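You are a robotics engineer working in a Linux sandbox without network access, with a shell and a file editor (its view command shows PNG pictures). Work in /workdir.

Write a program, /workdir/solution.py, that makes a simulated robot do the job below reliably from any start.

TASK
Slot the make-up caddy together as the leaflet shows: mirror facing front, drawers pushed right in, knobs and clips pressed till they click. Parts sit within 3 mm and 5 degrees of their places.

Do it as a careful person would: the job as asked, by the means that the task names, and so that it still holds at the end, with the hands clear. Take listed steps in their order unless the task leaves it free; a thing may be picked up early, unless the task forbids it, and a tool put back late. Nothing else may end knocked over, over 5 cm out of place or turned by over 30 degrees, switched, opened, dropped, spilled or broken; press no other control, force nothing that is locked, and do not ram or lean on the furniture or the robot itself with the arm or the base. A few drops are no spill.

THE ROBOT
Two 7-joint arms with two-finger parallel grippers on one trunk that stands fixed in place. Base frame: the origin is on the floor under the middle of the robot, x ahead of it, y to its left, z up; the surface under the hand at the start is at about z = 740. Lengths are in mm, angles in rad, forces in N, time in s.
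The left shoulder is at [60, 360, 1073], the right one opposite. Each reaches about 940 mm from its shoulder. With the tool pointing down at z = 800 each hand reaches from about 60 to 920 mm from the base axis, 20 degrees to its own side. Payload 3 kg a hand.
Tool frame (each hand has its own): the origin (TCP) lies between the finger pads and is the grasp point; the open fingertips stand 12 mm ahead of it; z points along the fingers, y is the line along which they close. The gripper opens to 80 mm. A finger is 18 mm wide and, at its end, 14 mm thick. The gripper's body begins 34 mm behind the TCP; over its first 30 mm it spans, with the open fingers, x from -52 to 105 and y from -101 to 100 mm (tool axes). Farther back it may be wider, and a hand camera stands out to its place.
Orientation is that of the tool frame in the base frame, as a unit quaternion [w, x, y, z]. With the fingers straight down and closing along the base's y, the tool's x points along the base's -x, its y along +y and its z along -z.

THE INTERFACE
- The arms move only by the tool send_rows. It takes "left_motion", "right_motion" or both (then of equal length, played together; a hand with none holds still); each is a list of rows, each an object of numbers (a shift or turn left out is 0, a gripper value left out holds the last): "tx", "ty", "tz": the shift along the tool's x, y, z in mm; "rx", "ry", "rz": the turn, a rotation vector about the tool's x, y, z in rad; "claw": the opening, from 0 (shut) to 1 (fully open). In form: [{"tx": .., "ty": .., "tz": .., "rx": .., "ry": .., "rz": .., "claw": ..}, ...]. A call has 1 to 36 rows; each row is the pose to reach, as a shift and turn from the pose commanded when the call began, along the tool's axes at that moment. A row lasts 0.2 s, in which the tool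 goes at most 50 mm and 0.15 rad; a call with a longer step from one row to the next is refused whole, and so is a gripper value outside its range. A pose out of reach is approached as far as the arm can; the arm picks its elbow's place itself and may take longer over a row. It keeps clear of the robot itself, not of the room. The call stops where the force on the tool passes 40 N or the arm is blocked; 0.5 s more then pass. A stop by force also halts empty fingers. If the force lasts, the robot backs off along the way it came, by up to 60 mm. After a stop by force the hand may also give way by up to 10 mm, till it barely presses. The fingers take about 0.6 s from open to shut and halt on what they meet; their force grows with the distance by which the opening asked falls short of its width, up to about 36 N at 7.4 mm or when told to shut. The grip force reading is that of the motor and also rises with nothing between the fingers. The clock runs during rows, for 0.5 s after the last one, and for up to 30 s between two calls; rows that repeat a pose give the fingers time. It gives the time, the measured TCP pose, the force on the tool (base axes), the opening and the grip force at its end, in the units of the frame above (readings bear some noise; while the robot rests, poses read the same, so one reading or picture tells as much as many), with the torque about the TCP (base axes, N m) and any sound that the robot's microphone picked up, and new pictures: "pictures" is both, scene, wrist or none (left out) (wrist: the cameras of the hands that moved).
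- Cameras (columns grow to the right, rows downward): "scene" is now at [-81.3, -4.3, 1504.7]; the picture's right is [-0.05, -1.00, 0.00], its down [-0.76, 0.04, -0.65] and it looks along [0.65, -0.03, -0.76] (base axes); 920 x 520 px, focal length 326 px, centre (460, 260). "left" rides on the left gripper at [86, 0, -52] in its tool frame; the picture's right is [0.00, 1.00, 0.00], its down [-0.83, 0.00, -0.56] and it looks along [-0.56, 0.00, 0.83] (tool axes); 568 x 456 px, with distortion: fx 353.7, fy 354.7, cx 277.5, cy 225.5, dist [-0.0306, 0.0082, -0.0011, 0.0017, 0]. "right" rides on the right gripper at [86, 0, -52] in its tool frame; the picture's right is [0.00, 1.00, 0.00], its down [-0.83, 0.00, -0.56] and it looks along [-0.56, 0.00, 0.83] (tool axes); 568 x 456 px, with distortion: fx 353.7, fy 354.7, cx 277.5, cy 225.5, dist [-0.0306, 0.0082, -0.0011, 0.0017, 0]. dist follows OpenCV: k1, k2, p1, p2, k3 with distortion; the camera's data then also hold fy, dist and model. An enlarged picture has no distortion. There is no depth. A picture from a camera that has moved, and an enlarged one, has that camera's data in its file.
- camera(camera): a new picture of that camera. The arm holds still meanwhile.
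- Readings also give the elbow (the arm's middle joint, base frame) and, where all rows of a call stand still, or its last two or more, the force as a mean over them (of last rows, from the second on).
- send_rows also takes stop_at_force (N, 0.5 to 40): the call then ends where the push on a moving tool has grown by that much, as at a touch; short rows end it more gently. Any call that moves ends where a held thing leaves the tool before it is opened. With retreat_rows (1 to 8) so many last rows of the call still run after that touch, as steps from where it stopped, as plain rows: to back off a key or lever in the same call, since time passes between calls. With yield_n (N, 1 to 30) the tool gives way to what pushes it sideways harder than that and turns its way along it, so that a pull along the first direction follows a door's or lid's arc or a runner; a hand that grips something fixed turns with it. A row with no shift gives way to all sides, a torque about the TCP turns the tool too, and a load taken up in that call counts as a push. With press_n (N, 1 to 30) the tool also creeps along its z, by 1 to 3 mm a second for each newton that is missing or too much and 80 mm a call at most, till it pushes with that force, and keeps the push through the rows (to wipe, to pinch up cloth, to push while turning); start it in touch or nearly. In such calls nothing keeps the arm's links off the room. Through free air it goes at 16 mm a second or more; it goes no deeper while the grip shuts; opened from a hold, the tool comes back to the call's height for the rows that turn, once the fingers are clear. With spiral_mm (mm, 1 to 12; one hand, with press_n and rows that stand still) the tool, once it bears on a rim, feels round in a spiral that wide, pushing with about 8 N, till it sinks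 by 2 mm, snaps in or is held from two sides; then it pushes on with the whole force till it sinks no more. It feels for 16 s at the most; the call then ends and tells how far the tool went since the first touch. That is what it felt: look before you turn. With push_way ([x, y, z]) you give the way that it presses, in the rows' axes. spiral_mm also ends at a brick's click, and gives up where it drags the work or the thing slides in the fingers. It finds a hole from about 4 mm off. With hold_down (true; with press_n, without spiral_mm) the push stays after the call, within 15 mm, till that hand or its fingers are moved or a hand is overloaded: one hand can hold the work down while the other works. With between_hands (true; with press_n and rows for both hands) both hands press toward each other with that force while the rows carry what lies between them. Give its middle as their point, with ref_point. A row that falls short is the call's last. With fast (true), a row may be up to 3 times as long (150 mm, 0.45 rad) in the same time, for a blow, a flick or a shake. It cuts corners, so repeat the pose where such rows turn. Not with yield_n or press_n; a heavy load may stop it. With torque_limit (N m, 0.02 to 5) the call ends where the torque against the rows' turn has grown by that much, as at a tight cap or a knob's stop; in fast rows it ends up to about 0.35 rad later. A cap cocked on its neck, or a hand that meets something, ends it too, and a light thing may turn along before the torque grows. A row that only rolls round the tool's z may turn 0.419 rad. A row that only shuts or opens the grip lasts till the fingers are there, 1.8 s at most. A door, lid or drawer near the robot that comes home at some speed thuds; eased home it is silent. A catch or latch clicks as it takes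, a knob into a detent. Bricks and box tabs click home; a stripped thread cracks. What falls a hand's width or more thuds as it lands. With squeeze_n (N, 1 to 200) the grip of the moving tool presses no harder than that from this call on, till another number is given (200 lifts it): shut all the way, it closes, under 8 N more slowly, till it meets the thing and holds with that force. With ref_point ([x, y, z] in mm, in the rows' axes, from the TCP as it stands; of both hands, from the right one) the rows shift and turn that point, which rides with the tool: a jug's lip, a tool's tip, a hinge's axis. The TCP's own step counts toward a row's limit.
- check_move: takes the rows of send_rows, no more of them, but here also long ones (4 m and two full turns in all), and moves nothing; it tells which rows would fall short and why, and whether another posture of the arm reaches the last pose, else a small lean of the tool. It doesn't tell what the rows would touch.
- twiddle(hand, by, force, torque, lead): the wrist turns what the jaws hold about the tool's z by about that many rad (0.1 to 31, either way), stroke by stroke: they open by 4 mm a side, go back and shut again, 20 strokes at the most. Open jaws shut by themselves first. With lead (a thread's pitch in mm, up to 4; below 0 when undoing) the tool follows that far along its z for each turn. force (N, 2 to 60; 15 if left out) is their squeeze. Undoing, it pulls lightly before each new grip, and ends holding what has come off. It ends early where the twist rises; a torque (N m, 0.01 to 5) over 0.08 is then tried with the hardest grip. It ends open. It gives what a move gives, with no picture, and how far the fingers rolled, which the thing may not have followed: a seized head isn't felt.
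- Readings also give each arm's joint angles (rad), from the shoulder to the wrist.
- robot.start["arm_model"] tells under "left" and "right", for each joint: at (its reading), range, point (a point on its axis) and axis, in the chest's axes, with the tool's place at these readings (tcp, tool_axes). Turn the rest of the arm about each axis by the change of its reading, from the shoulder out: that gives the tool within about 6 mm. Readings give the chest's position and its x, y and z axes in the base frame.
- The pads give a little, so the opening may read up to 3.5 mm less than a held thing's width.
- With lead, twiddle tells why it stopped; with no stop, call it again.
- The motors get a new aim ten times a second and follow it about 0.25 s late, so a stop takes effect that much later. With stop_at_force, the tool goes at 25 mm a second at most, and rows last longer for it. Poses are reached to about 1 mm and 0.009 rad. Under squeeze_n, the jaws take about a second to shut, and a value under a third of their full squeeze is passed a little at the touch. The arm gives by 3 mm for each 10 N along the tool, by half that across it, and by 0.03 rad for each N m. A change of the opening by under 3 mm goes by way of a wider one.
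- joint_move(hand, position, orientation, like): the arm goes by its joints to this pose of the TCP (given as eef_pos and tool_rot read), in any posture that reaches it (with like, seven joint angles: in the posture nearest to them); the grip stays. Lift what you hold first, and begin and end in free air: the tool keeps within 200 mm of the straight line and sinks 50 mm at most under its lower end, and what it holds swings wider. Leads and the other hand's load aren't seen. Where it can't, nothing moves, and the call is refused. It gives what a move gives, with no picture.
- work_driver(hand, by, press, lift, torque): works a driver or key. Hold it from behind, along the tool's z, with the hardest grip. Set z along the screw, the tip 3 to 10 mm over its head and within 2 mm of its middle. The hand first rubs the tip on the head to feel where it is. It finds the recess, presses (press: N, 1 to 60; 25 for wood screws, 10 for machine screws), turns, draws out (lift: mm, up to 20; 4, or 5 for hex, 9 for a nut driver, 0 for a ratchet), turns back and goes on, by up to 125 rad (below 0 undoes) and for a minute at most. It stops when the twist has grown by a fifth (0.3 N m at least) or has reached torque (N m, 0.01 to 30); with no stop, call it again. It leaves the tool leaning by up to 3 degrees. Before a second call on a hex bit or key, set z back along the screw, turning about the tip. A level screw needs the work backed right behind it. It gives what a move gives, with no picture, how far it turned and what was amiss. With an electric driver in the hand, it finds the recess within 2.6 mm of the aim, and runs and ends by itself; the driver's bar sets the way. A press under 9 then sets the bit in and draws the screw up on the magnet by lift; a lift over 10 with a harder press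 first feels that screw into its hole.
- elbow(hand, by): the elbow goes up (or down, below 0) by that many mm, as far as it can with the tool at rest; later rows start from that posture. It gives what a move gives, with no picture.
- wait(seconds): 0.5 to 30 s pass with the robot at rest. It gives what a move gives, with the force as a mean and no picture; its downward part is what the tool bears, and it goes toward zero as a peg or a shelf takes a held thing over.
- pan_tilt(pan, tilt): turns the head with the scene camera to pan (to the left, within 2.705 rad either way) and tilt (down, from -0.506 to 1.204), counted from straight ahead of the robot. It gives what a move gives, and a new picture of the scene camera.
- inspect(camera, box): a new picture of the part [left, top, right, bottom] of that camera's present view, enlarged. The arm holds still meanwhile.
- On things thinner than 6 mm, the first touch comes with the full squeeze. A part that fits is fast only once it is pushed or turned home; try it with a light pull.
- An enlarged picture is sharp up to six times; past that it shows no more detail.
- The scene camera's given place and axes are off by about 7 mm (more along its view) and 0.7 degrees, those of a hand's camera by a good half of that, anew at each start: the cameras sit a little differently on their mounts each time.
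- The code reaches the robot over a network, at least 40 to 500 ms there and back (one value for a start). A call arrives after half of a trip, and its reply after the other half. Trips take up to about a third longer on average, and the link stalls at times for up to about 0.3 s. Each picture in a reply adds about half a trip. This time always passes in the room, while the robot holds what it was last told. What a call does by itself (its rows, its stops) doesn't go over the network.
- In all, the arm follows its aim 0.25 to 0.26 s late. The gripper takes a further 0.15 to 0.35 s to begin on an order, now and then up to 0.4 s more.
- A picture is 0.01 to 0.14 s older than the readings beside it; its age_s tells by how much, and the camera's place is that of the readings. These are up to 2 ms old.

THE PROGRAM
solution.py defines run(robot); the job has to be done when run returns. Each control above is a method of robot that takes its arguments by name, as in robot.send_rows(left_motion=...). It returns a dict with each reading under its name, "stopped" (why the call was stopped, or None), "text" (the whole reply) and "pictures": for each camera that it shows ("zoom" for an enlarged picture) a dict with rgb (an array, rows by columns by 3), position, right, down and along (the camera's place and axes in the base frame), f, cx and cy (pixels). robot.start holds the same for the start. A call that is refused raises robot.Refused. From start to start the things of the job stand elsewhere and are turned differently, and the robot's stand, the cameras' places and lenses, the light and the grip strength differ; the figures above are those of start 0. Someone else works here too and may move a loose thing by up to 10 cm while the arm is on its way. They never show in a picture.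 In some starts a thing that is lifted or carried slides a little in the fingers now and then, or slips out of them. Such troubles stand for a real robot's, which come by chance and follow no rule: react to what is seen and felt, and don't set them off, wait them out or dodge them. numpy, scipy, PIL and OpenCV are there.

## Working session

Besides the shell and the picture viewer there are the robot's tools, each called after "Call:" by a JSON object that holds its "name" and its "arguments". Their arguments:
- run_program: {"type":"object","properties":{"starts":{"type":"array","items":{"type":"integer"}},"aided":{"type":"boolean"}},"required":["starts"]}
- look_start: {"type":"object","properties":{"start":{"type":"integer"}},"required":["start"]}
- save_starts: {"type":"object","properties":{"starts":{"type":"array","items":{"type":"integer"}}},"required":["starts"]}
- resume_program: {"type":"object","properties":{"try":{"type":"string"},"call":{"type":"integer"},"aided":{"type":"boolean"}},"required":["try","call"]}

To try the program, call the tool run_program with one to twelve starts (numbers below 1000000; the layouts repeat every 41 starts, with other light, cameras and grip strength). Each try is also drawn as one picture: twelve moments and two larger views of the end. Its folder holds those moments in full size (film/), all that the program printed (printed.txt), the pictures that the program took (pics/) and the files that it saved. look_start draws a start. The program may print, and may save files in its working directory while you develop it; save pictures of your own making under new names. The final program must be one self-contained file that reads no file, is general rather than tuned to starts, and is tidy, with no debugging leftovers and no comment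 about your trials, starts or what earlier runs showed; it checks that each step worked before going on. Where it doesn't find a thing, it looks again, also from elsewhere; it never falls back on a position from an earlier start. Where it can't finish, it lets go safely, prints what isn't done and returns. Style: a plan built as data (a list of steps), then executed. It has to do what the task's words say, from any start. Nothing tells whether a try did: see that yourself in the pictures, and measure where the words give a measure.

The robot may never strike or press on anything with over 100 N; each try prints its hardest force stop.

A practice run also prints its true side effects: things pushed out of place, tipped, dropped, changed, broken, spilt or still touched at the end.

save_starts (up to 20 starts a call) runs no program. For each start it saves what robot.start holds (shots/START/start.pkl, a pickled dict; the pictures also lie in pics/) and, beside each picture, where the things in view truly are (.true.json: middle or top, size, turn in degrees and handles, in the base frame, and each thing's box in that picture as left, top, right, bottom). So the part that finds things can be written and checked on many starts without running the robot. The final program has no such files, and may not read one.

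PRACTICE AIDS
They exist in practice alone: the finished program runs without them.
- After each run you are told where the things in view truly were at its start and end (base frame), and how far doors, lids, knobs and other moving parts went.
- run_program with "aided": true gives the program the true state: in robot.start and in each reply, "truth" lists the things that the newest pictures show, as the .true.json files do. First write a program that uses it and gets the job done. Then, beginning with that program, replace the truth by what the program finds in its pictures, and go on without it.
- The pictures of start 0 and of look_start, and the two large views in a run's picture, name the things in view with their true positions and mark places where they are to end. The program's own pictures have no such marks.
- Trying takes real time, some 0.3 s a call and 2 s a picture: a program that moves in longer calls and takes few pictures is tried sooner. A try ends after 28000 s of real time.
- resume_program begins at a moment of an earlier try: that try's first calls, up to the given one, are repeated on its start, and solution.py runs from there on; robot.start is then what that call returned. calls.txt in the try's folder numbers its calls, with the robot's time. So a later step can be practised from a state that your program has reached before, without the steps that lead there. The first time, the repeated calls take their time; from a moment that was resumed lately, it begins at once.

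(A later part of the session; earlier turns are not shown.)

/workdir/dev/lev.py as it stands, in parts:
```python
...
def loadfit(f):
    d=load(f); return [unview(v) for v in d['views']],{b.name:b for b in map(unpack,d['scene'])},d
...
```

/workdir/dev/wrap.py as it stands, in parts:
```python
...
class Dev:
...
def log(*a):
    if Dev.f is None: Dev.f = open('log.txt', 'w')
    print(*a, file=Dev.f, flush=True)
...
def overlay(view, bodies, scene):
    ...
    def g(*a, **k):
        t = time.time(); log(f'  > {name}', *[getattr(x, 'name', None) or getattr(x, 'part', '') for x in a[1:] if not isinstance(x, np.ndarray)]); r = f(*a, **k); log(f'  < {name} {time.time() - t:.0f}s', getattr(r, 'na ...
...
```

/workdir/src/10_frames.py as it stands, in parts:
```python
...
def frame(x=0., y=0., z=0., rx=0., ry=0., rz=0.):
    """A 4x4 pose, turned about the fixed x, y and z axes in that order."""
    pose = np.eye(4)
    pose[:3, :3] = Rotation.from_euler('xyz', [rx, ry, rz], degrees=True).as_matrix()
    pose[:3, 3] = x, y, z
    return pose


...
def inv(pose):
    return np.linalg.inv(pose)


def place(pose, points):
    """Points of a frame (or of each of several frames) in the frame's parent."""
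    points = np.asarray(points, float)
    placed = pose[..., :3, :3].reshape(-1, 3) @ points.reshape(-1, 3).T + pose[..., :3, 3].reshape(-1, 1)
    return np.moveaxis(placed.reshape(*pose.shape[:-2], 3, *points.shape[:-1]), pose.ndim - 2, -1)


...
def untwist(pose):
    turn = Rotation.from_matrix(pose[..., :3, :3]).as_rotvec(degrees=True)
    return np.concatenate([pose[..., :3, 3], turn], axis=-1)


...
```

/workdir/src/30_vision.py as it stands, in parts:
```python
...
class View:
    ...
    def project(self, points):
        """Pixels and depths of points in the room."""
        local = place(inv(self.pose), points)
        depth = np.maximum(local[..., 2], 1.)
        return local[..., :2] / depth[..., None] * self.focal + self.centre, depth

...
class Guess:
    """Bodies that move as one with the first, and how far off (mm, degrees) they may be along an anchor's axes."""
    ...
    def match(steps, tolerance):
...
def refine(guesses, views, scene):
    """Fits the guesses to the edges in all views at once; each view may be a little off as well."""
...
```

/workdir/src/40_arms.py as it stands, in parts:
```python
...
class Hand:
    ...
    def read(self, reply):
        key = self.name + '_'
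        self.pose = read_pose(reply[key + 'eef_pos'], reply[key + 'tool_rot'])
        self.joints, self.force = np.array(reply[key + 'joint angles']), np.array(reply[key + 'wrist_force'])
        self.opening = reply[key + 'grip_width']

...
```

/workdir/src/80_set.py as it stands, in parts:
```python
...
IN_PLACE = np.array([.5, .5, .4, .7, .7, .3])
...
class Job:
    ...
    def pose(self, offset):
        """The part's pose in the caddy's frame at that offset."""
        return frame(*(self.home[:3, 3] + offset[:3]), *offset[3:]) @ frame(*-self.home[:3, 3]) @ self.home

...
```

```bash
cd /workdir && awk '/== step 20/{p=1} /== step 21/{p=0} p' runs/032_start41/log.txt | grep -E 'STOP|sight|TROUBLE|grasp|track mirror|> |PLACED' | cut -c1-190 | head -60
```

```text
  > make_room mirror
  grasp 0.3s -3.8 left mirror [ 0.  0. 73.] z [ 0.  0. -1.] x [-1.  0. -0.] turn 0 lean 3
  grasp 0.3s -3.8 left mirror [ 0.  0. 73.] z [ 0.  0. -1.] x [-1.  0. -0.] turn 0 lean 3
#820 1821.4 l joint n1 [0 0 0]   -> [782.6 193.  889.2] F [ 0.3  0.  -0.2] T [-0.02  0.   -0.01] w 79.8  
#821 1823.0 l send_ n1 [0 0 0] 0.625  -> [782.7 192.6 889. ] F [ 0.   0.4 -0.3] T [-0.02  0.    0.01] w 49.8  
#823 1825.7 l send_ n1 [0 0 0] 0.31875  -> [782.7 192.6 889. ] F [ 0.2  0.5 -0.3] T [-0.01  0.02  0.02] w 25.9  
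#824 1827.7 l send_ n5 [-0.   1.  47.8]   -> [787.4 192.3 841.2] F [ 0.3  0.2 -1.4] T [ 0.02 -0.04  0.01] w 25.9  
#825 1830.1 l send_ n7 [ 0.  0. 22.]  {'stop_at_force': 6} -> [787.4 192.5 819.7] F [-0.4  0.2  0. ] T [-0.02  0.02 -0.05] w 25.9  
#826 1831.7 l send_ n1 [0 0 0] 0.0  -> [787.4 192.4 819.8] F [ 0.2 -0.5 -0.9] T [ 0.   -0.01  0.01] w 5.4  
#827 1834.5 l send_ n9 [  0.    0.1 -28. ]  {'stop_at_force': 12} -> [786.2 191.8 847.2] F [-0.3  0.2  0.3] T [ 0.04 -0.01 -0.01] w 5.4  
#828 1836.5 r joint n1 [0 0 0]   -> [ 458.7 -266.5 1047.5] F [-0.4  0.4  0. ] T [-0.04  0.01 -0.01] w 80.2  
#829 1838.5 r joint n1 [0 0 0]   -> [ 339.5 -390.1 1139.9] F [-0.4 -0.4  0. ] T [ 0.03 -0.05 -0.02] w 80.2  
#830 1841.9 l send_ n11 [  -0.8    9.5 -187.2]   -> [ 787.1  191.  1036.2] F [-0.1 -0.2  0.1] T [0.01 0.01 0.03] w 5.1  
#831 1844.5 l joint n1 [0 0 0]   -> [ 654.4   46.6 1043.1] F [-0.6 -0.3  0.4] T [-0.01  0.01  0.  ] w 5.1  
#832 1847.1 l joint n1 [0 0 0]   -> [ 488.6  -28.6 1035.4] F [-0.5 -1.2  0.9] T [-0.05  0.01  0.01] w 5.1  
#833 1848.7 l send_ n3 [ 0.  -0.  27.1]   -> [ 488.7  -28.1 1007.2] F [-0.3 -0.2  0. ] T [0.01 0.02 0.01] w 5.1  
#834 1852.1 r joint n1 [0 0 0]   -> [ 437.2 -292.6 1104.9] F [0.2 0.4 0.6] T [ 0.02 -0.01  0.  ] w 80.2  
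#835 1854.7 r joint n1 [0 0 0]   -> [ 516.8 -196.5 1033.7] F [-0.3  0.3  0.6] T [ 0.02  0.   -0.02] w 80.2  
  f167 0.0s track mirror [-0.09  0.09 -0.5  -0.67 -0.32  0.88] sup 0.88
  sight: mates off [ 0.26  0.51 -0.04] in hand [-0.02  0.16 -0.57 -0.9  -0.31  1.  ]
#838 1860.2 l send_ n11 [ 0.1  0.5 43.1]  {'stop_at_force': 6} -> [489.3 -28.5 965.2] F [0.3 0.2 0.4] T [-0.01 -0.03 -0.04] w 5.1  
  f169 0.1s track mirror [ 0.36  0.02  0.07 -0.93  0.    0.94] sup 0.88
  sight: mates off [ 0.3   0.75 -0.32] in hand [ 0.16  0.05 -1.01 -1.01 -0.27  0.99]
#841 1863.9 l send_ n2 [-0.2  0.2  0.5]   -> [489.2 -28.6 964. ] F [ 0.4 -0.6  0.1] T [ 0.02 -0.02  0.02] w 5.1  
#842 1865.4 l send_ n2 [-0.1  0.3 -0.1]   -> [489.3 -27.3 964.2] F [-0.1 -0.1  0.2] T [ 0.02 -0.01 -0.02] w 5.1  
#843 1867.4 l send_ n16 [-0.1  0.5 29.5]  {'stop_at_force': 5} -> [489.8 -28.  959.7] F [ 0.2 -0.1  1. ] T [ 0.01 -0.06  0.03] w 5.1 STOP stopped in row 5 (left hand): force 
#844 1869.0 l send_ n14 [-0.1  0.5 24.9]  {'stop_at_force': 5} -> [489.8 -28.1 959.6] F [1.2 0.2 1.2] T [ 0.06 -0.1   0.  ] w 5.1 STOP stopped in row 3 (left hand): force 
#845 1870.6 l send_ n3 [ 0.4  0.1 -4.7]   -> [489.7 -27.  964.2] F [0.3 1.  0.4] T [-0.01 -0.03  0.02] w 5.1  
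  f171 0.0s track mirror [ 0.05  0.09  0.6  -0.92  0.11  0.76] sup 0.83
  sight: mates off [-0.03  0.84 -0.32] in hand [ 0.14  0.07 -0.65 -1.1  -0.27  0.81]
#848 1874.6 l send_ n2 [ 0.2 -0.1 -0.4]   -> [489.6 -27.1 964.1] F [1.1 0.4 0.1] T [-0.02  0.01  0.01] w 5.1  
#849 1876.0 l send_ n2 [ 0.2 -0.4 -0.3]   -> [489.2 -28.2 965.2] F [-0.3  0.1 -0.8] T [ 0.04  0.   -0.03] w 5.1  
#850 1877.3 l send_ n2 [0.  0.1 0.3]   -> [489.3 -28.1 964.1] F [ 0.3 -0.6 -1.6] T [ 0.01 -0.04  0.02] w 5.1  
#851 1878.6 l send_ n2 [ 0.1  0.  -0.3]   -> [489.4 -28.1 964.2] F [ 0.3 -1.4 -0.8] T [-0.01 -0.02 -0.02] w 5.1  
#852 1880.9 l send_ n16 [-0.1  0.6 29.5]  {'stop_at_force': 5} -> [489.  -28.2 959.3] F [-1.1  0.3  1.9] T [ 0.02 -0.04 -0.01] w 5.1 STOP stopped in row 6 (left hand): force 
#853 1882.5 l send_ n14 [ 0.1  0.5 24.1]  {'stop_at_force': 5} -> [488.7 -28.3 958.6] F [-0.8 -0.7  0.1] T [-0.01  0.02 -0.02] w 5.2 STOP stopped in row 3 (left hand): force 
#854 1884.1 l send_ n3 [-0.4  0.2 -6.1]   -> [488.7 -27.1 965.8] F [-0.1 -1.3  0.1] T [-0.02  0.02 -0.01] w 5.1  
  f173 0.1s track mirror [ 0.14  0.05  0.2  -0.73 -1.18  0.95] sup 0.86
  sight: mates off [-0.07  0.78 -0.31] in hand [ 0.07  0.07 -0.73 -0.82 -1.54  1.03]
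#857 1888.0 l send_ n2 [-0.  -0.   0.2]   -> [488.6 -27.3 965.6] F [ 0.   0.1 -0.1] T [ 0.   -0.05  0.  ] w 5.1  
#858 1889.4 l send_ n2 [-0.3 -0.4  0.5]   -> [488.7 -27.3 965.8] F [ 0.1  0.  -0.4] T [0.02 0.03 0.  ] w 5.1  
#859 1890.9 l send_ n2 [-0.3 -0.4  0.6]   -> [488.9 -28.2 964.4] F [ 0.3 -0.7  0.7] T [-0.02 -0.05  0.01] w 5.1  
#860 1892.3 l send_ n2 [-0.2  0.1 -0.1]   -> [488.7 -28.2 964. ] F [-0.1 -0.6 -1.1] T [-0.01 -0.02 -0.01] w 5.1  
#861 1894.4 l send_ n16 [-0.8  0.4 29.5]  {'stop_at_force': 5} -> [490.3 -28.3 959.9] F [-0.4  0.   1. ] T [-0.01 -0.04 -0.02] w 5.1 STOP stopped in row 5 (left hand): force 
#862 1896.1 l send_ n14 [-0.5  0.3 24.9]  {'stop_at_force': 5} -> [489.8 -28.3 959.8] F [-0.4 -0.4  0. ] T [ 0.03 -0.02 -0.01] w 5.1 STOP stopped in row 3 (left hand): force 
#863 1897.7 l send_ n3 [ 0.7  0.2 -4.7]   -> [488.6 -29.  964.7] F [-0.9 -0.3  0.4] T [ 0.01 -0.02 -0.01] w 5.1  
#864 1900.8 l send_ n11 [  1.1  -0.6 -42. ]  {'stop_at_force': 6} -> [ 489.2  -27.6 1005.3] F [ 0.3 -0.3 -0.7] T [0.   0.02 0.  ] w 5.1  
TROUBLE the mirror does not go in
  > regroup
#865 1903.2 l send_ n7 [ -0.1   0.4 -28.8]  {'stop_at_force': 8} -> [ 490.2  -27.4 1034.1] F [ 0.2 -0.1  0.1] T [-0.03 -0.02 -0.04] w 5.1  
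#866 1905.8 r send_ n8 [  0.    0.  -30.3]  {'stop_at_force': 8} -> [ 520.9 -213.9 1059.1] F [-0.2  0.6  0. ] T [ 0.02  0.03 -0.01] w 80.2  
#867 1907.9 l joint n1 [0 0 0]   -> [ 470.1  225.8 1129.2] F [-0.6 -0.4  0.7] T [ 0.03 -0.02 -0.01] w 5.1  
#868 1910.1 l joint n1 [0 0 0]   -> [ 339.5  390.  1140.4] F [ 0.4 -0.7 -0.4] T [ 0.01 -0.04 -0.04] w 5.1  
#869 1912.5 r joint n1 [0 0 0]   -> [ 434.8 -302.5 1116.6] F [-0.6 -0.2  1. ] T [ 0.   -0.02  0.  ] w 80.2  
#870 1915.1 r joint n1 [0 0 0]   -> [ 339.3 -390.4 1140.3] F [ 0.4  0.  -0.4] T [-0.02  0.    0.04] w 80.2  
#871 1917.6 r send_ n5 [  0.7  -0.4 -75. ]   -> [ 339.4 -390.9 1214.8] F [-0.4  1.   0.4] T [-0.03  0.    0.05] w 80.2  
#872 1919.8 r joint n1 [0 0 0]   -> [ 499.8 -199.9 1120.3] F [ 1.1 -1.2  0.4] T [ 0.02 -0.03  0.01] w 80.2  
#873 1921.7 r joint n1 [0 0 0]   -> [ 399.2  -78.7 1215.4] F [-0.9 -0.3 -0.8] T [ 0.04 -0.03  0.02] w 80.2  
#874 1925.5 r send_ n14 [ -1.2  -0.9 253. ]   -> [400.  -78.6 962.2] F [-0.5 -0.5  0. ] T [0.02 0.02 0.01] w 80.2  
  > hand_over mirror
```

```bash
cd /workdir && awk '/== step 16/{p=1} /== step 20/{p=0} p' runs/032_start24/log.txt | grep -E '==|STOP stop|sight|TROUBLE|track|> [a-z]|PLACED|snap' | cut -c1-200 | head -70; python - <<'E'
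import cv2,numpy as np
a=cv2.imread('/workdir/runs/032_start41/f169.jpg'); b=cv2.imread('/workdir/runs/032_start41/f171.jpg')
cv2.imwrite('/workdir/pics/a.png',np.vstack([a,b]))
E
```

```text
== step 16 lower drawer calls 568 clock 1046 real 1072
  > make_room lower drawer
  f130 0.1s track base [-0.28 -0.18 -0.38 -0.04  0.03  0.05] sup 0.84
  f131 0.1s track lower drawer [ 0.18 -0.15 -0.38 -0.07  0.13  0.29] sup 0.91
  sight: mates off [0.17 0.12 0.28] in hand [-1.14 -0.18 -0.46 -0.01  0.04  0.34]
  f132 0.2s track base [-0.09  0.17 -0.39 -0.04  0.05  0.02] sup 0.85
  f133 0.1s track lower drawer [ 0.1  -0.05 -0.27 -0.09  0.31  0.27] sup 0.93
  sight: mates off [0.03 0.06 0.32] in hand [-1.19 -0.07 -0.54 -0.04  0.33  0.3 ]
  f134 0.2s track base [ 0.07  0.19 -0.23  0.04  0.04 -0.06] sup 0.83
  f135 0.1s track lower drawer [ 0.13  0.31 -0.05 -1.07 -0.18  0.34] sup 0.83
  PLACED lower drawer [ -0.04 -41.66   0.5   -0.9   -0.24   0.53] [41.37  1.07]
  > push_home right lower drawer
  f136 1.1s track base [ 0.22  3.1  -0.41  0.03  0.08  0.1 ] sup 0.80
  f137 0.0s track lower drawer [-0.52  0.45 -0.33  0.63  0.23 -0.52] sup 0.92
  PLACED lower drawer [-0.63  0.65  0.17 -0.27 -0.01  0.01] [0.99 0.27]
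== step 17 upper drawer calls 610 clock 1118 real 1150
  > make_room upper drawer
  > set_aside upper drawer
#629 1160.2 r send_ n9 [-5.2  0.  14.1]  {'stop_at_force': 4} -> [ 481.  -417.6  770.6] F [ 0.1 -0.9  0.3] T [ 0.01 -0.02 -0.05] w 3.6 STOP stopped in row 9 (right hand): force 
  f142 0.2s track base [-0.09  0.25 -0.39 -0.04  0.06  0.01] sup 0.83
  f143 0.1s track upper drawer [ 0.56 -0.11 -0.4   0.07 -0.17  0.2 ] sup 0.87
  sight: mates off [-0.31  0.23 -0.07] in hand [ 0.54 -0.08 -0.16  0.07  0.05  0.23]
  f144 0.2s track base [-0.11  0.13 -0.31 -0.01  0.07  0.03] sup 0.83
  f145 0.1s track upper drawer [-0.17  0.03 -0.21  0.04  0.03  0.08] sup 0.85
  sight: mates off [-0.38  0.14 -0.07] in hand [ 0.56  0.11 -0.41  0.01  0.1   0.08]
  f146 0.2s track base [ 0.19 -0.01 -0.48  0.09  0.07  0.03] sup 0.83
  f147 0.1s track upper drawer [-0.02  0.23 -0.63  0.38 -0.03 -0.07] sup 0.85
  PLACED upper drawer [ -1.03 -41.21   0.25   0.38   0.08   0.08] [41.35  0.4 ]
  > push_home right upper drawer
  f148 1.7s track base [-0.44  2.35 -0.   -0.05 -0.02 -0.01] sup 0.79
  f149 0.0s track upper drawer [-0.21 -0.22  0.91  0.91  0.   -0.57] sup 0.84
  PLACED upper drawer [-1.24  0.07  1.15  1.29  0.08 -0.49] [1.71 1.38]
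== step 18 lower knob calls 688 clock 1271 real 1307
  > make_room lower knob
  f151 0.2s track base [ 0.93  0.18  0.52  0.08 -0.01 -0.1 ] sup 0.84
  f152 0.6s track lower knob [-0.05  0.1   0.42  0.09  0.18 -0.1 ] sup 0.77
  sight: mates off [ 0.71 -0.02  0.85] in hand [ 0.2   0.12  0.87  0.1   0.1  -0.11]
  f153 0.2s track base [ 0.01  0.01 -0.1   0.07 -0.05  0.04] sup 0.86
  f154 0.1s track lower knob [ 0.23  0.16 -0.54 -0.18  0.25  0.09] sup 0.86
  sight: mates off [-0.05 -0.2   2.52] in hand [ 0.05  0.15  0.72 -0.19  0.39  0.09]
#720 1333.4 l send_ n16 [ 7.5  0.  13. ]  {'stop_at_force': 2} -> [487.3   4.5 777.3] F [-0.1 -0.6  0.6] T [0.   0.01 0.01] w 0.1 STOP stopped in row 14 (left hand): force 
  f155 3.0s track base [-0.55 -1.13 -0.02  0.1  -0.02  0.31] sup 0.86
  f156 1.4s track lower knob [-0.07  0.15 -1.96  0.05  0.33 -0.08] sup 0.73
  sight: mates off [ 0.39 -0.    2.63] in hand [-0.14  0.09 -1.27  0.09  0.77 -0.11]
#744 1384.1 l send_ n17 [ 7.5  0.  13. ]  {'stop_at_force': 2} -> [486.3   4.6 777.3] F [-1.   0.4  0.1] T [ 0.   -0.01  0.  ] w 0.2 STOP stopped in row 14 (left hand): force 
#750 1392.8 r send_ n3 [-1.1  2.2 -1.3]   -> [ 488.  -128.5  775.2] F [-2.5 -7.8 -2.6] T [-0.13  0.    0.08] w 12.8  heard=snap
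  f157 2.2s track base [ 1.51 -0.7  -0.02 -0.14  0.04  0.47] sup 0.78
  f158 0.3s track lower knob [-1.89  0.5  -1.99  0.5   0.06  0.6 ] sup 0.77
  PLACED lower knob [ 0.75  0.45  0.18 -0.39 -0.22  0.31] [0.93 0.54]
== step 19 upper knob calls 766 clock 1416 real 1465
  > make_room upper knob
  f160 2.7s track base [-0.48  0.08 -0.4  -0.06  0.02  0.05] sup 0.74
  f161 0.1s track upper knob [-0.06  0.33 -0.23 -0.14 -0.27 -0.06] sup 0.79
  sight: mates off [-0.43  0.35 -0.25] in hand [ 0.49  0.43 -0.5  -0.18 -0.22 -0.07]
  f162 0.3s track base [ 0.06 -0.1  -0.29 -0.17 -0.02  0.05] sup 0.78
  f163 0.1s track upper knob [ 0.11  0.17 -0.07  0.09  0.23  0.09] sup 0.86
  sight: mates off [-0.8   0.32 -0.09] in hand [ 0.87  0.19 -0.79  0.12  0.04  0.11]
#801 1485.4 l send_ n16 [ 7.5  0.  13. ]  {'stop_at_force': 2} -> [486.4   8.2 825.9] F [0.2 1.  0. ] T [ 0.01 -0.02  0.01] w 0.0 STOP stopped in row 13 (left hand): force 
#806 1492.8 r send_ n13 [-13.8  -0.1  19.7]  {'stop_at_force': 20} -> [ 487.4 -124.9  823.2] F [ -0.7 -12.3   2.4] T [0.03 0.02 0.  ] w 12.9  heard=snap
  f164 0.3s track base [ 0.44  0.62 -0.   -0.03 -0.    0.09] sup 0.78
  f165 0.1s track upper knob [-0.5   0.31  0.03  0.25  0.   -0.32] sup 0.84
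  PLACED upper knob [-0.72  0.63  0.3   0.32 -0.21 -0.79] [1.04 0.88]
```

View /workdir/pics/a.png

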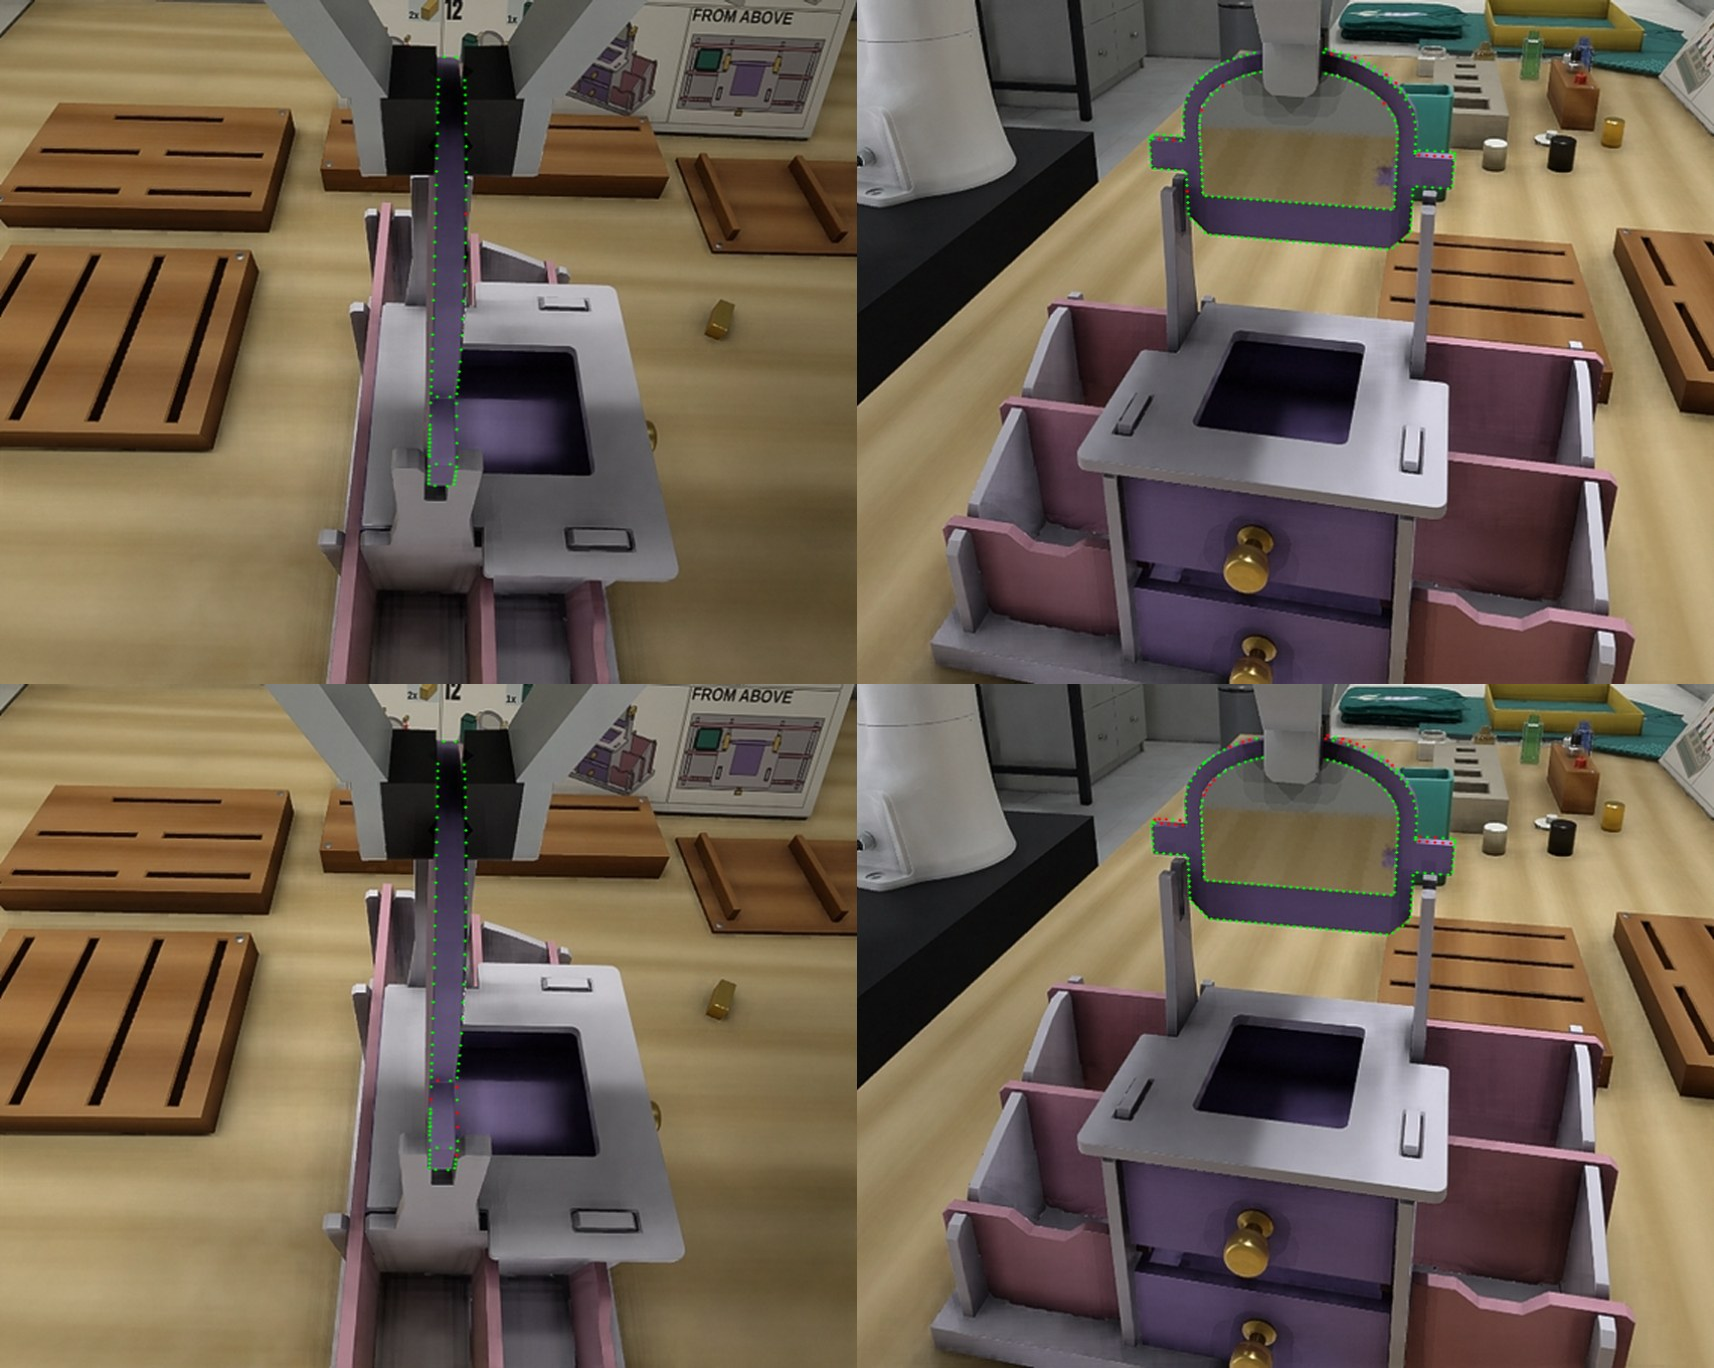

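```bash
cd /workdir && cat > dev/stats.py <<'E'
import glob,re,sys,collections,numpy as np
np.set_printoptions(precision=2,suppress=True,linewidth=200)
sights=collections.defaultdict(list); offs=collections.defaultdict(list); pushes=collections.defaultdict(list)
for lg in sorted(sum([glob.glob(f'/workdir/runs/{r}*/log.txt') for r in sys.argv[1:]],[])):
    cur=None; c=collections.Counter(); p=collections.Counter()
    for l in open(lg):
        m=re.match(r'== step \d+ (.*) calls',l)
        if m: cur=m.group(1); c[cur]+=0
        m=re.match(r'  sight: mates off \[(.*?)\]',l)
        if m: c[cur]+=1; offs[cur].append(np.array(m.group(1).split(),float))
        if '> push_home' in l or '> shift_home' in l: p[cur]+=1
    for k in c: sights[k].append(c[k]); pushes[k].append(p[k])
for k in sights:
    o=np.array(offs[k]) if offs[k] else np.zeros((1,3))
    print(f'{k:26s}',''.join(str(min(x,9)) for x in sights[k]),''.join(str(min(x,9)) for x in pushes[k]),o.mean(0),o.std(0),abs(o).max(0))
E
python dev/stats.py 027 032
```

```text
find the parts             00000000000000000000 00000000000000000000 [0. 0. 0.] [0. 0. 0.] [0. 0. 0.]
right post wall            22222222222222222222 00000000000000000000 [0. 0. 0.] [0. 0. 0.] [0. 0. 0.]
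clear the site             00000000000000000000 00000000000000000000 [0. 0. 0.] [0. 0. 0.] [0. 0. 0.]
turn the base to the hands 00000000000000000000 00000000000000000000 [0. 0. 0.] [0. 0. 0.] [0. 0. 0.]
left post wall             22222222222222222222 00000000000000000000 [0. 0. 0.] [0. 0. 0.] [0. 0. 0.]
clear round the caddy      00000000000000000000 00000000000000000000 [0. 0. 0.] [0. 0. 0.] [0. 0. 0.]
right side wall            02220222222222222222 00000000000000000000 [0. 0. 0.] [0. 0. 0.] [0. 0. 0.]
left side wall             22232232222222222322 00000000000000000000 [0. 0. 0.] [0. 0. 0.] [0. 0. 0.]
back board                 22222222222222222222 00000000000000000000 [-0.   -0.13  0.09] [0.16 0.18 0.14] [0.34 0.64 0.35]
right pocket front         22222222222222222222 00000000000000000000 [0. 0. 0.] [0. 0. 0.] [0. 0. 0.]
left pocket front          22222222222222222222 00000000000000000000 [0. 0. 0.] [0. 0. 0.] [0. 0. 0.]
right divider              22222222222222222222 00000000000000000000 [0. 0. 0.] [0. 0. 0.] [0. 0. 0.]
left divider               22222222222222222222 00000000000000000000 [0. 0. 0.] [0. 0. 0.] [0. 0. 0.]
clear round the caddy again 00000000000000000000 00000000000000000000 [0. 0. 0.] [0. 0. 0.] [0. 0. 0.]
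shelf                      11111111111111111111 11112111111211111111 [0.   0.04 0.11] [0.22 0.13 0.1 ] [0.55 0.33 0.27]
window board               22222222222222222222 00000000000000000000 [0.04 0.22 0.24] [0.25 0.25 0.12] [0.66 1.09 0.46]
lower drawer               42222222222222222222 11111111111111111111 [-0.03  0.09  0.03] [0.17 0.18 0.25] [0.43 0.52 0.55]
upper drawer               22222222222222222222 11111111111111111111 [-0.06  0.06 -0.06] [0.22 0.09 0.3 ] [0.54 0.26 1.26]
lower knob                 22222222223222222222 00000000000000000000 [-0.    0.32  0.21] [0.63 0.21 0.67] [2.01 0.68 2.63]
upper knob                 22222222222222222222 00000000000000000000 [-0.12 -0.29 -0.11] [0.49 0.65 0.24] [1.02 3.09 0.61]
mirror                     22226022222262222222 00000000000000000000 [-0.01  0.45 -0.2 ] [0.2  0.23 0.15] [0.42 0.84 0.67]
right clip                 22222222222322222222 00000000000000000000 [-0.09  0.15 -0.27] [0.2  0.22 0.13] [0.5  0.68 0.57]
left clip                  22222222222222222222 00000000000000000000 [-0.18  0.29 -0.23] [0.33 0.16 0.18] [0.69 0.78 0.65]
cup                        22222222222222222222 00000001000000020000 [0. 0. 0.] [0. 0. 0.] [0. 0. 0.]
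look it over               00000000000000000000 00000000004000000000 [0. 0. 0.] [0. 0. 0.] [0. 0. 0.]
```

```bash
cd /workdir && for d in runs/027* runs/032*; do echo $d; awk '/== step 20/{p=1} /== step 21/{p=0} p' $d/log.txt | grep -B3 -E "stop_at_force': 5" | grep -E "sight|'stop_at_force': 5"  | sed -e "s/{'stop_at_force': 5}//; s/stopped in //; s/(left hand): force//; s/send_//" | cut -c1-150; done | head -110
```

```text
runs/027_start14
#1029 2012.5 l  n16 [14.7 -0.2 25.6]   -> [490.7  31.7 936.2] F [-0.1  0.3  0.3] T [-0.03 -0.03  0.02] w 5.3 STOP row 16  
runs/027_start15
#1008 1941.0 l  n16 [ 0.1  0.5 29.5]   -> [485.3 -35.3 936.3] F [1.8 0.1 0.2] T [-0.01  0.02  0.  ] w 5.3 STOP row 16  
runs/027_start16
  sight: mates off [-0.29  0.69 -0.23] in hand [ 0.16  0.56 -1.32 -0.32 -0.1   0.58]
#826 1595.9 l  n16 [-0.3  0.3 29.6]   -> [485.6 -31.6 936.7] F [0.9 0.2 1. ] T [ 0.04 -0.04 -0.02] w 5.0 STOP row 16  
runs/027_start17
  sight: mates off [ 0.13  0.67 -0.25] in hand [-0.99  0.29 -1.13 -1.15  0.21  0.46]
#1016 1814.6 l  n16 [-0.   0.6 29.4]   -> [488.8 -30.  936.2] F [0.5 0.5 3.8] T [0.01 0.04 0.01] w 5.2  
runs/027_start18
  sight: mates off [-0.29  0.81 -0.23] in hand [ 1.66 -0.52 -1.29 -2.26 -0.02  0.51]
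#889 1609.8 l  n16 [-0.   1.2 29.5]   -> [489.2 -29.8 963.6] F [ 0.1 -0.1  0.3] T [ 0.01 -0.03 -0.01] w 4.9 STOP row 5  
#890 1611.1 l  n14 [ 0.1  1.  24.6]   -> [489.5 -30.1 963.6] F [-0.6 -0.2  0.3] T [ 0.02 -0.01  0.04] w 4.9 STOP row 3  
#898 1619.9 l  n16 [-0.1  1.3 29.5]   -> [488.8 -30.4 963.4] F [-0.3  0.5  0.2] T [-0.03 -0.01  0.  ] w 4.9 STOP row 6  
#899 1621.0 l  n14 [ 0.1  0.9 24.4]   -> [489.5 -30.7 963.1] F [-0.4 -0.5  1.8] T [ 0.01 -0.05  0.  ] w 5.2 STOP row 3  
#907 1629.5 l  n16 [-0.4  1.1 29.5]   -> [488.3 -30.5 963.8] F [-0.6 -0.7  1.2] T [-0.07  0.03 -0.01] w 4.7 STOP row 4  
#908 1630.7 l  n14 [-0.4  0.9 25. ]   -> [487.6 -30.4 963.9] F [-0.2  0.4  0.1] T [ 0.    0.05 -0.01] w 4.7 STOP row 3  
#974 1741.3 l  n16 [-0.6  0.2 29.5]   -> [488.  -30.6 937.2] F [-0.3 -1.2  3.1] T [-0.03 -0.04 -0.06] w 5.2  
runs/027_start19
runs/027_start20
#971 1824.7 l  n16 [ 0.   0.3 29.5]   -> [487.4 -34.8 937.4] F [0.4 0.3 0.2] T [-0.01 -0.03 -0.01] w 5.3 STOP row 16  
runs/027_start21
#847 1478.5 l  n16 [ 0.2  0.2 29.5]   -> [488.5 -27.  937.3] F [-0.7 -0.6  0.6] T [ 0.01 -0.04 -0.04] w 5.3 STOP row 16  
runs/027_start22
#988 2076.2 l  n16 [-0.   0.5 29.5]   -> [486.8 -36.1 936.8] F [ 0.2 -0.9  3.9] T [ 0.01  0.06 -0.04] w 5.1  
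runs/027_start23
#1053 2116.7 l  n16 [-14.8   0.   25.5]   -> [486.8 -30.3 937. ] F [-0.2 -0.3 -0.3] T [-0.03  0.02  0.03] w 4.9 STOP row 16  
runs/032_start24
  sight: mates off [-0.13  0.54 -0.45] in hand [ 0.25  0.51 -0.19 -0.92  0.03 -0.07]
#839 1551.1 l  n16 [-0.   0.7 29.5]   -> [488.1 -31.9 937.3] F [ 0.1 -1.1  3.8] T [-0.05  0.04 -0.01] w 5.2  
runs/032_start26
#853 1531.1 l  n16 [-0.   0.5 29.5]   -> [486.3 -32.8 936.3] F [-0.4 -1.7  3.4] T [-0.06  0.07  0.06] w 5.2  
runs/032_start41
  sight: mates off [ 0.3   0.75 -0.32] in hand [ 0.16  0.05 -1.01 -1.01 -0.27  0.99]
#843 1867.4 l  n16 [-0.1  0.5 29.5]   -> [489.8 -28.  959.7] F [ 0.2 -0.1  1. ] T [ 0.01 -0.06  0.03] w 5.1 STOP row 5  
#844 1869.0 l  n14 [-0.1  0.5 24.9]   -> [489.8 -28.1 959.6] F [1.2 0.2 1.2] T [ 0.06 -0.1   0.  ] w 5.1 STOP row 3  
#852 1880.9 l  n16 [-0.1  0.6 29.5]   -> [489.  -28.2 959.3] F [-1.1  0.3  1.9] T [ 0.02 -0.04 -0.01] w 5.1 STOP row 6  
#853 1882.5 l  n14 [ 0.1  0.5 24.1]   -> [488.7 -28.3 958.6] F [-0.8 -0.7  0.1] T [-0.01  0.02 -0.02] w 5.2 STOP row 3  
#861 1894.4 l  n16 [-0.8  0.4 29.5]   -> [490.3 -28.3 959.9] F [-0.4  0.   1. ] T [-0.01 -0.04 -0.02] w 5.1 STOP row 5  
#862 1896.1 l  n14 [-0.5  0.3 24.9]   -> [489.8 -28.3 959.8] F [-0.4 -0.4  0. ] T [ 0.03 -0.02 -0.01] w 5.1 STOP row 3  
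  sight: mates off [-0.17  0.6  -0.2 ] in hand [ 0.97 -0.07 -1.72  0.67 -1.37 -0.52]
#922 2028.8 l  n16 [-0.7 -0.3 29.5]   -> [488.  -29.4 936.6] F [ 0.1 -0.2  3.5] T [ 0.03  0.14 -0.01] w 5.2  
runs/032_start43
#958 2023.9 l  n16 [ 0.   0.5 29.5]   -> [488.1 -27.7 937.2] F [-0.3 -1.3  0.3] T [-0.02  0.01 -0.01] w 5.1 STOP row 16  
runs/032_start45
  sight: mates off [-0.08  0.28 -0.01] in hand [ 0.19 -0.21 -0.8  -0.79 -0.17  0.09]
#748 1361.3 l  n16 [ 0.   0.3 29.3]   -> [485.6 -60.9 936.6] F [-1.2 -1.2  3.7] T [-0.04  0.    0.01] w 5.1  
runs/032_start47
#804 1437.4 l  n16 [-0.1  0.4 29.5]   -> [493.1 -35.2 937.3] F [-0.6 -0.5  0.7] T [-0.03  0.    0.01] w 5.0 STOP row 16  
runs/032_start50
  sight: mates off [-0.11  0.64 -0.28] in hand [ 0.57  0.43 -1.58 -0.37 -0.21  0.59]
#1145 2195.3 l  n16 [ 0.   0.2 29.7]   -> [487.4 -30.9 937.4] F [ 0.8 -0.1  0.4] T [-0.05  0.01 -0.07] w 5.2 STOP row 16  
runs/032_start52
  sight: mates off [ 0.01  0.44 -0.31] in hand [-0.52  0.11 -1.21 -0.67 -0.13  0.55]
#808 1447.5 l  n16 [-0.1  0.3 29.5]   -> [488.8 -35.1 936.8] F [-0.3 -0.5  0.7] T [-0.03  0.   -0.02] w 4.9 STOP row 16  
runs/032_start54
#886 1629.0 l  n16 [ 0.  -0.1 29.5]   -> [488.3 -32.1 944.3] F [-0.4 -0.3 -0.2] T [ 0.03 -0.06  0.05] w 3.7 STOP row 16  
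runs/032_start66
#864 1694.8 l  n16 [ 0.   0.3 29.5]   -> [489.4 -60.1 937.4] F [0.3 0.7 3.7] T [ 0.02  0.01 -0.02] w 5.1  
```

```bash
cd /workdir && cat > dev/t32.py <<'E'
src=open('/workdir/dev/lev.py').read().split("if __name__")[0]
exec(src)
rows=[]
for f in ('027_start18/f173','027_start18/f175','027_start18/f184','032_start41/f169','032_start41/f173'):
    views,sc,d=loadfit(f'/workdir/runs/{f}.pkl'); row=[]
    for v in views:
        for x in (-48.5,48.5):
            p=v.project(place(sc['base'].pose,(x,20,163)))[0]
            im=cv2.getRectSubPix(np.ascontiguousarray(v.rgb[...,::-1]),(70,70),tuple(map(float,p)))[::-1,::-1]
            row.append(cv2.resize(np.clip(im*1.4,0,255).astype(np.uint8),None,fx=4,fy=4,interpolation=cv2.INTER_CUBIC))
    rows.append(np.hstack(row))
cv2.imwrite('/workdir/pics/a.png',np.vstack(rows))
E
python dev/t32.py; awk '/== step 20/{p=1} /== step 21/{p=0} p' runs/027_start18/log.txt | grep -E 'sight|TROUBLE|grasp|track|> [a-z]|PLACED|DROP' | cut -c1-150 | head -30
```

```text
  > make_room mirror
  grasp 0.3s -5.0 left mirror [ 0.   0.  77.5] z [ 0.  0. -1.] x [-1.  0. -0.] turn 0 lean 3
  grasp 0.3s -5.0 left mirror [ 0.   0.  77.5] z [ 0.  0. -1.] x [-1.  0. -0.] turn 0 lean 3
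  f170 1.5s track base [ 0.34  0.11 -0.49  0.03 -0.02 -0.  ] sup 0.77
  f171 0.0s track mirror [ 0.09 -0.25 -0.25 -1.24 -0.1   0.82] sup 0.81
  sight: mates off [-0.27  0.41 -0.06] in hand [ 1.38 -0.44 -1.15 -1.45  0.    0.96]
  f172 0.2s track base [-0.15  0.   -0.24  0.13 -0.01  0.07] sup 0.79
  f173 0.0s track mirror [ 0.24 -0.34  0.35 -2.   -0.06  0.49] sup 0.81
  sight: mates off [-0.29  0.81 -0.23] in hand [ 1.66 -0.52 -1.29 -2.26 -0.02  0.51]
  f174 0.4s track base [ 0.23 -0.27 -0.16  0.14 -0.03 -0.04] sup 0.80
  f175 1.1s track mirror [-0.33 -0.22  0.28 -1.72  0.01  0.34] sup 0.70
  sight: mates off [-0.27  0.72 -0.23] in hand [ 1.48 -0.36 -1.4  -2.51 -0.25  0.48]
  f176 0.2s track base [-0.17 -0.15 -0.2   0.08 -0.03 -0.01] sup 0.79
  f177 0.4s track mirror [ 0.15 -0.15  0.13 -1.68 -0.58  0.13] sup 0.67
  sight: mates off [-0.3   0.83 -0.19] in hand [ 1.56 -0.27 -1.54 -2.16 -0.85  0.17]
TROUBLE the mirror does not go in
  > regroup
  f178 1.1s track base [ 0.05  0.53  0.37 -0.03 -0.1  -0.09] sup 0.78
  > hand_over mirror
  meeting 1.2s 293 grasps (array([ 614.31,   64.39,  998.57,   49.93, -103.93,   64.03]), array([-52.  ,   0.  ,  20.64,   0.  ,  90.  ,   0.  ]))
  grasp 0.0s -1.7 right mirror [-52.     0.    20.64] z [1. 0. 0.] x [ 0.  0. -1.] turn 0 lean 0
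  > hand_over mirror
  meeting 1.0s 23 grasps (array([353.72,  38.5 , 988.53, -53.63, 123.96, -50.23]), array([  0.,   0.,  73.,   0., 180.,   0.]))
  grasp 0.0s -0.4 left mirror [ 0.  0. 73.] z [ 0.  0. -1.] x [-1.  0. -0.] turn 0 lean 0
  f181 0.2s track base [ 0.15 -0.76 -0.3   0.08 -0.03  0.05] sup 0.79
  f182 0.0s track mirror [ 0.94 -0.25 -0.14 -0.63 -1.25  0.35] sup 0.85
  sight: mates off [-0.24  0.66 -0.08] in hand [ 0.79 -0.37 -1.05 -0.67 -1.18  0.39]
  f183 0.2s track base [-0.24 -0.35 -0.19  0.07  0.01  0.01] sup 0.79
  f184 0.0s track mirror [ 0.01 -0.1   0.38 -0.36  0.    0.25] sup 0.83
  sight: mates off [-0.3   0.75 -0.13] in hand [ 0.87 -0.09 -1.11 -0.42 -1.15  0.23]
```

View /workdir/pics/a.png

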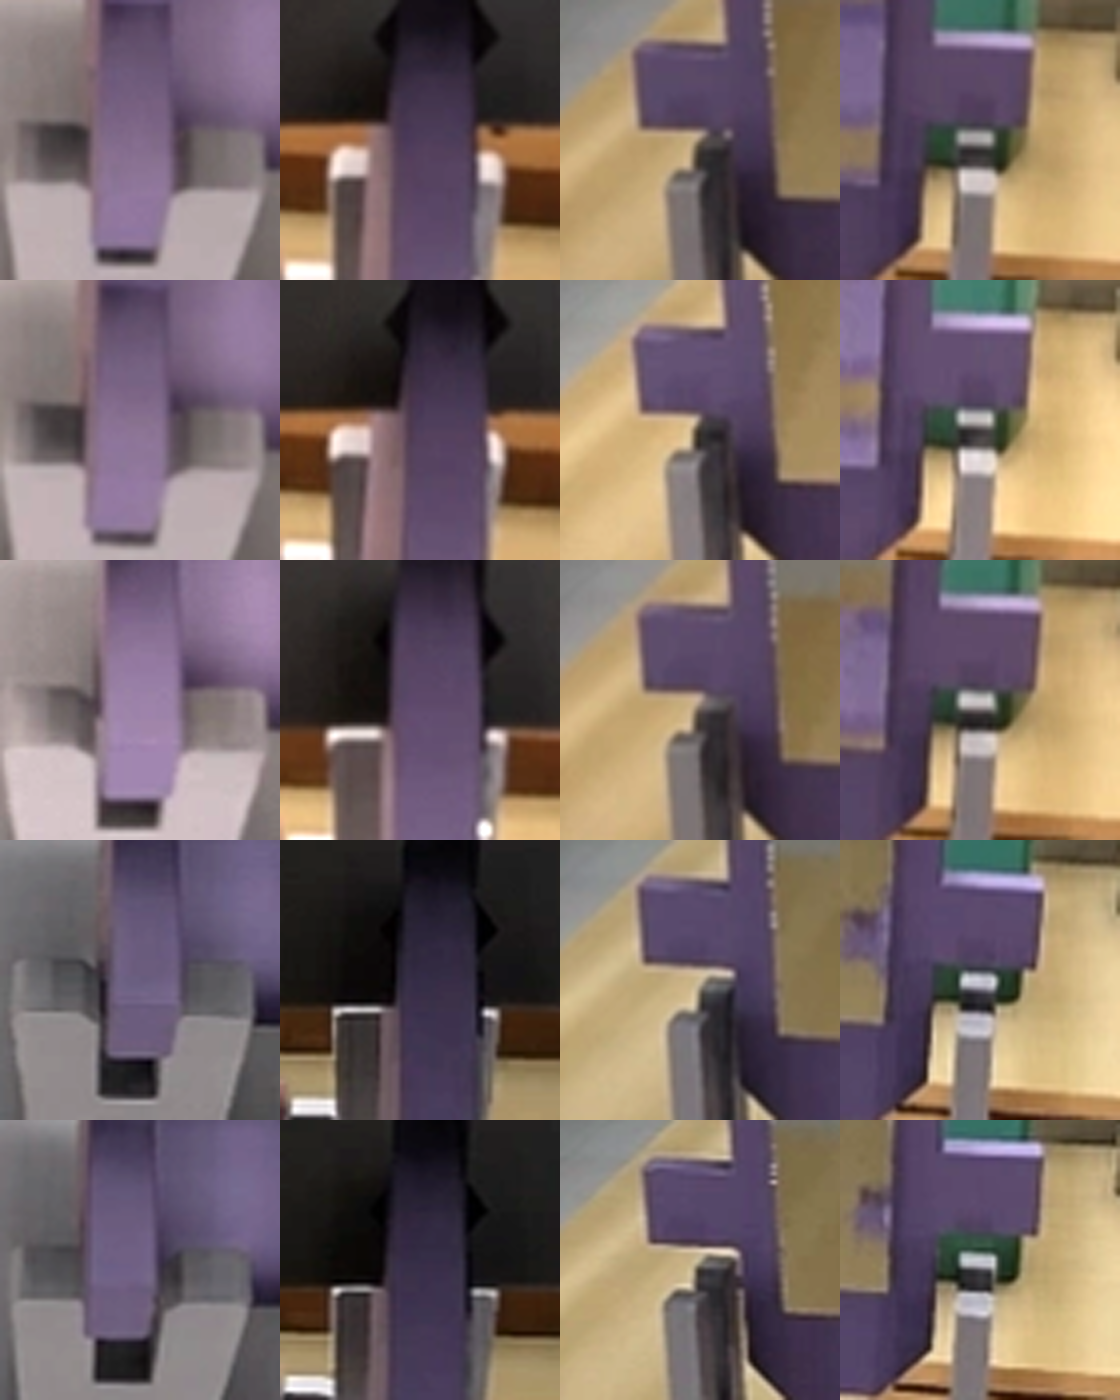

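```bash
cd /workdir && cat > dev/t33.py <<'E'
src=open('/workdir/dev/lev.py').read().split("if __name__")[0]
exec(src)
rows=[]
for f in ('032_start24/f152','032_start24/f154'):
    views,sc,d=loadfit(f'/workdir/runs/{f}.pkl'); row=[]
    base=sc['base']; dr=sc['lower drawer']; H=base.pose@frame(0,-5.5,0); scene=[b for b in sc.values() if b]
    print(untwist(inv(H)@dr.pose)); 
    for vs in ([views[0]],[views[1]],[views[2]],views):
        dr.pose=H; g=Guess([dr],IN_PLACE,H); refine([g],vs,scene); print('   ',g.step,g.support,g.seen)
    dr.pose=H
    rows.append(np.hstack([cv2.resize(overlay(v,[dr],scene,1.5),(640,514)) for v in views]))
cv2.imwrite('/workdir/pics/a.png',np.vstack(rows))
E
python dev/t33.py
```

```text
[ 0. -0. -0.  0. -0.  0.]
    [ 0.58  0.28 -0.16 -0.05 -0.02  0.  ] 0.8714285714285714 140
    [ 0.    0.06  0.   -0.08  0.01 -0.03] 1.0 15
    [ 0.    0.06  0.   -0.09  0.   -0.01] 0.375 3
    [ 0.58  0.27 -0.13 -0.04 -0.03 -0.  ] 0.8642857142857143 140
[0.52 0.08 1.08 0.27 0.2  0.14]
    [-0.59  0.26  0.14 -0.38  0.05 -0.08] 0.8727272727272727 110
    [-0.   -0.1  -0.    0.13  0.   -0.02] 1.0 18
    [ 0.   -0.11 -0.    0.15 -0.01  0.07] 1.0 18
    [-0.58  0.26  0.13 -0.38  0.02 -0.09] 0.8818181818181818 110
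```

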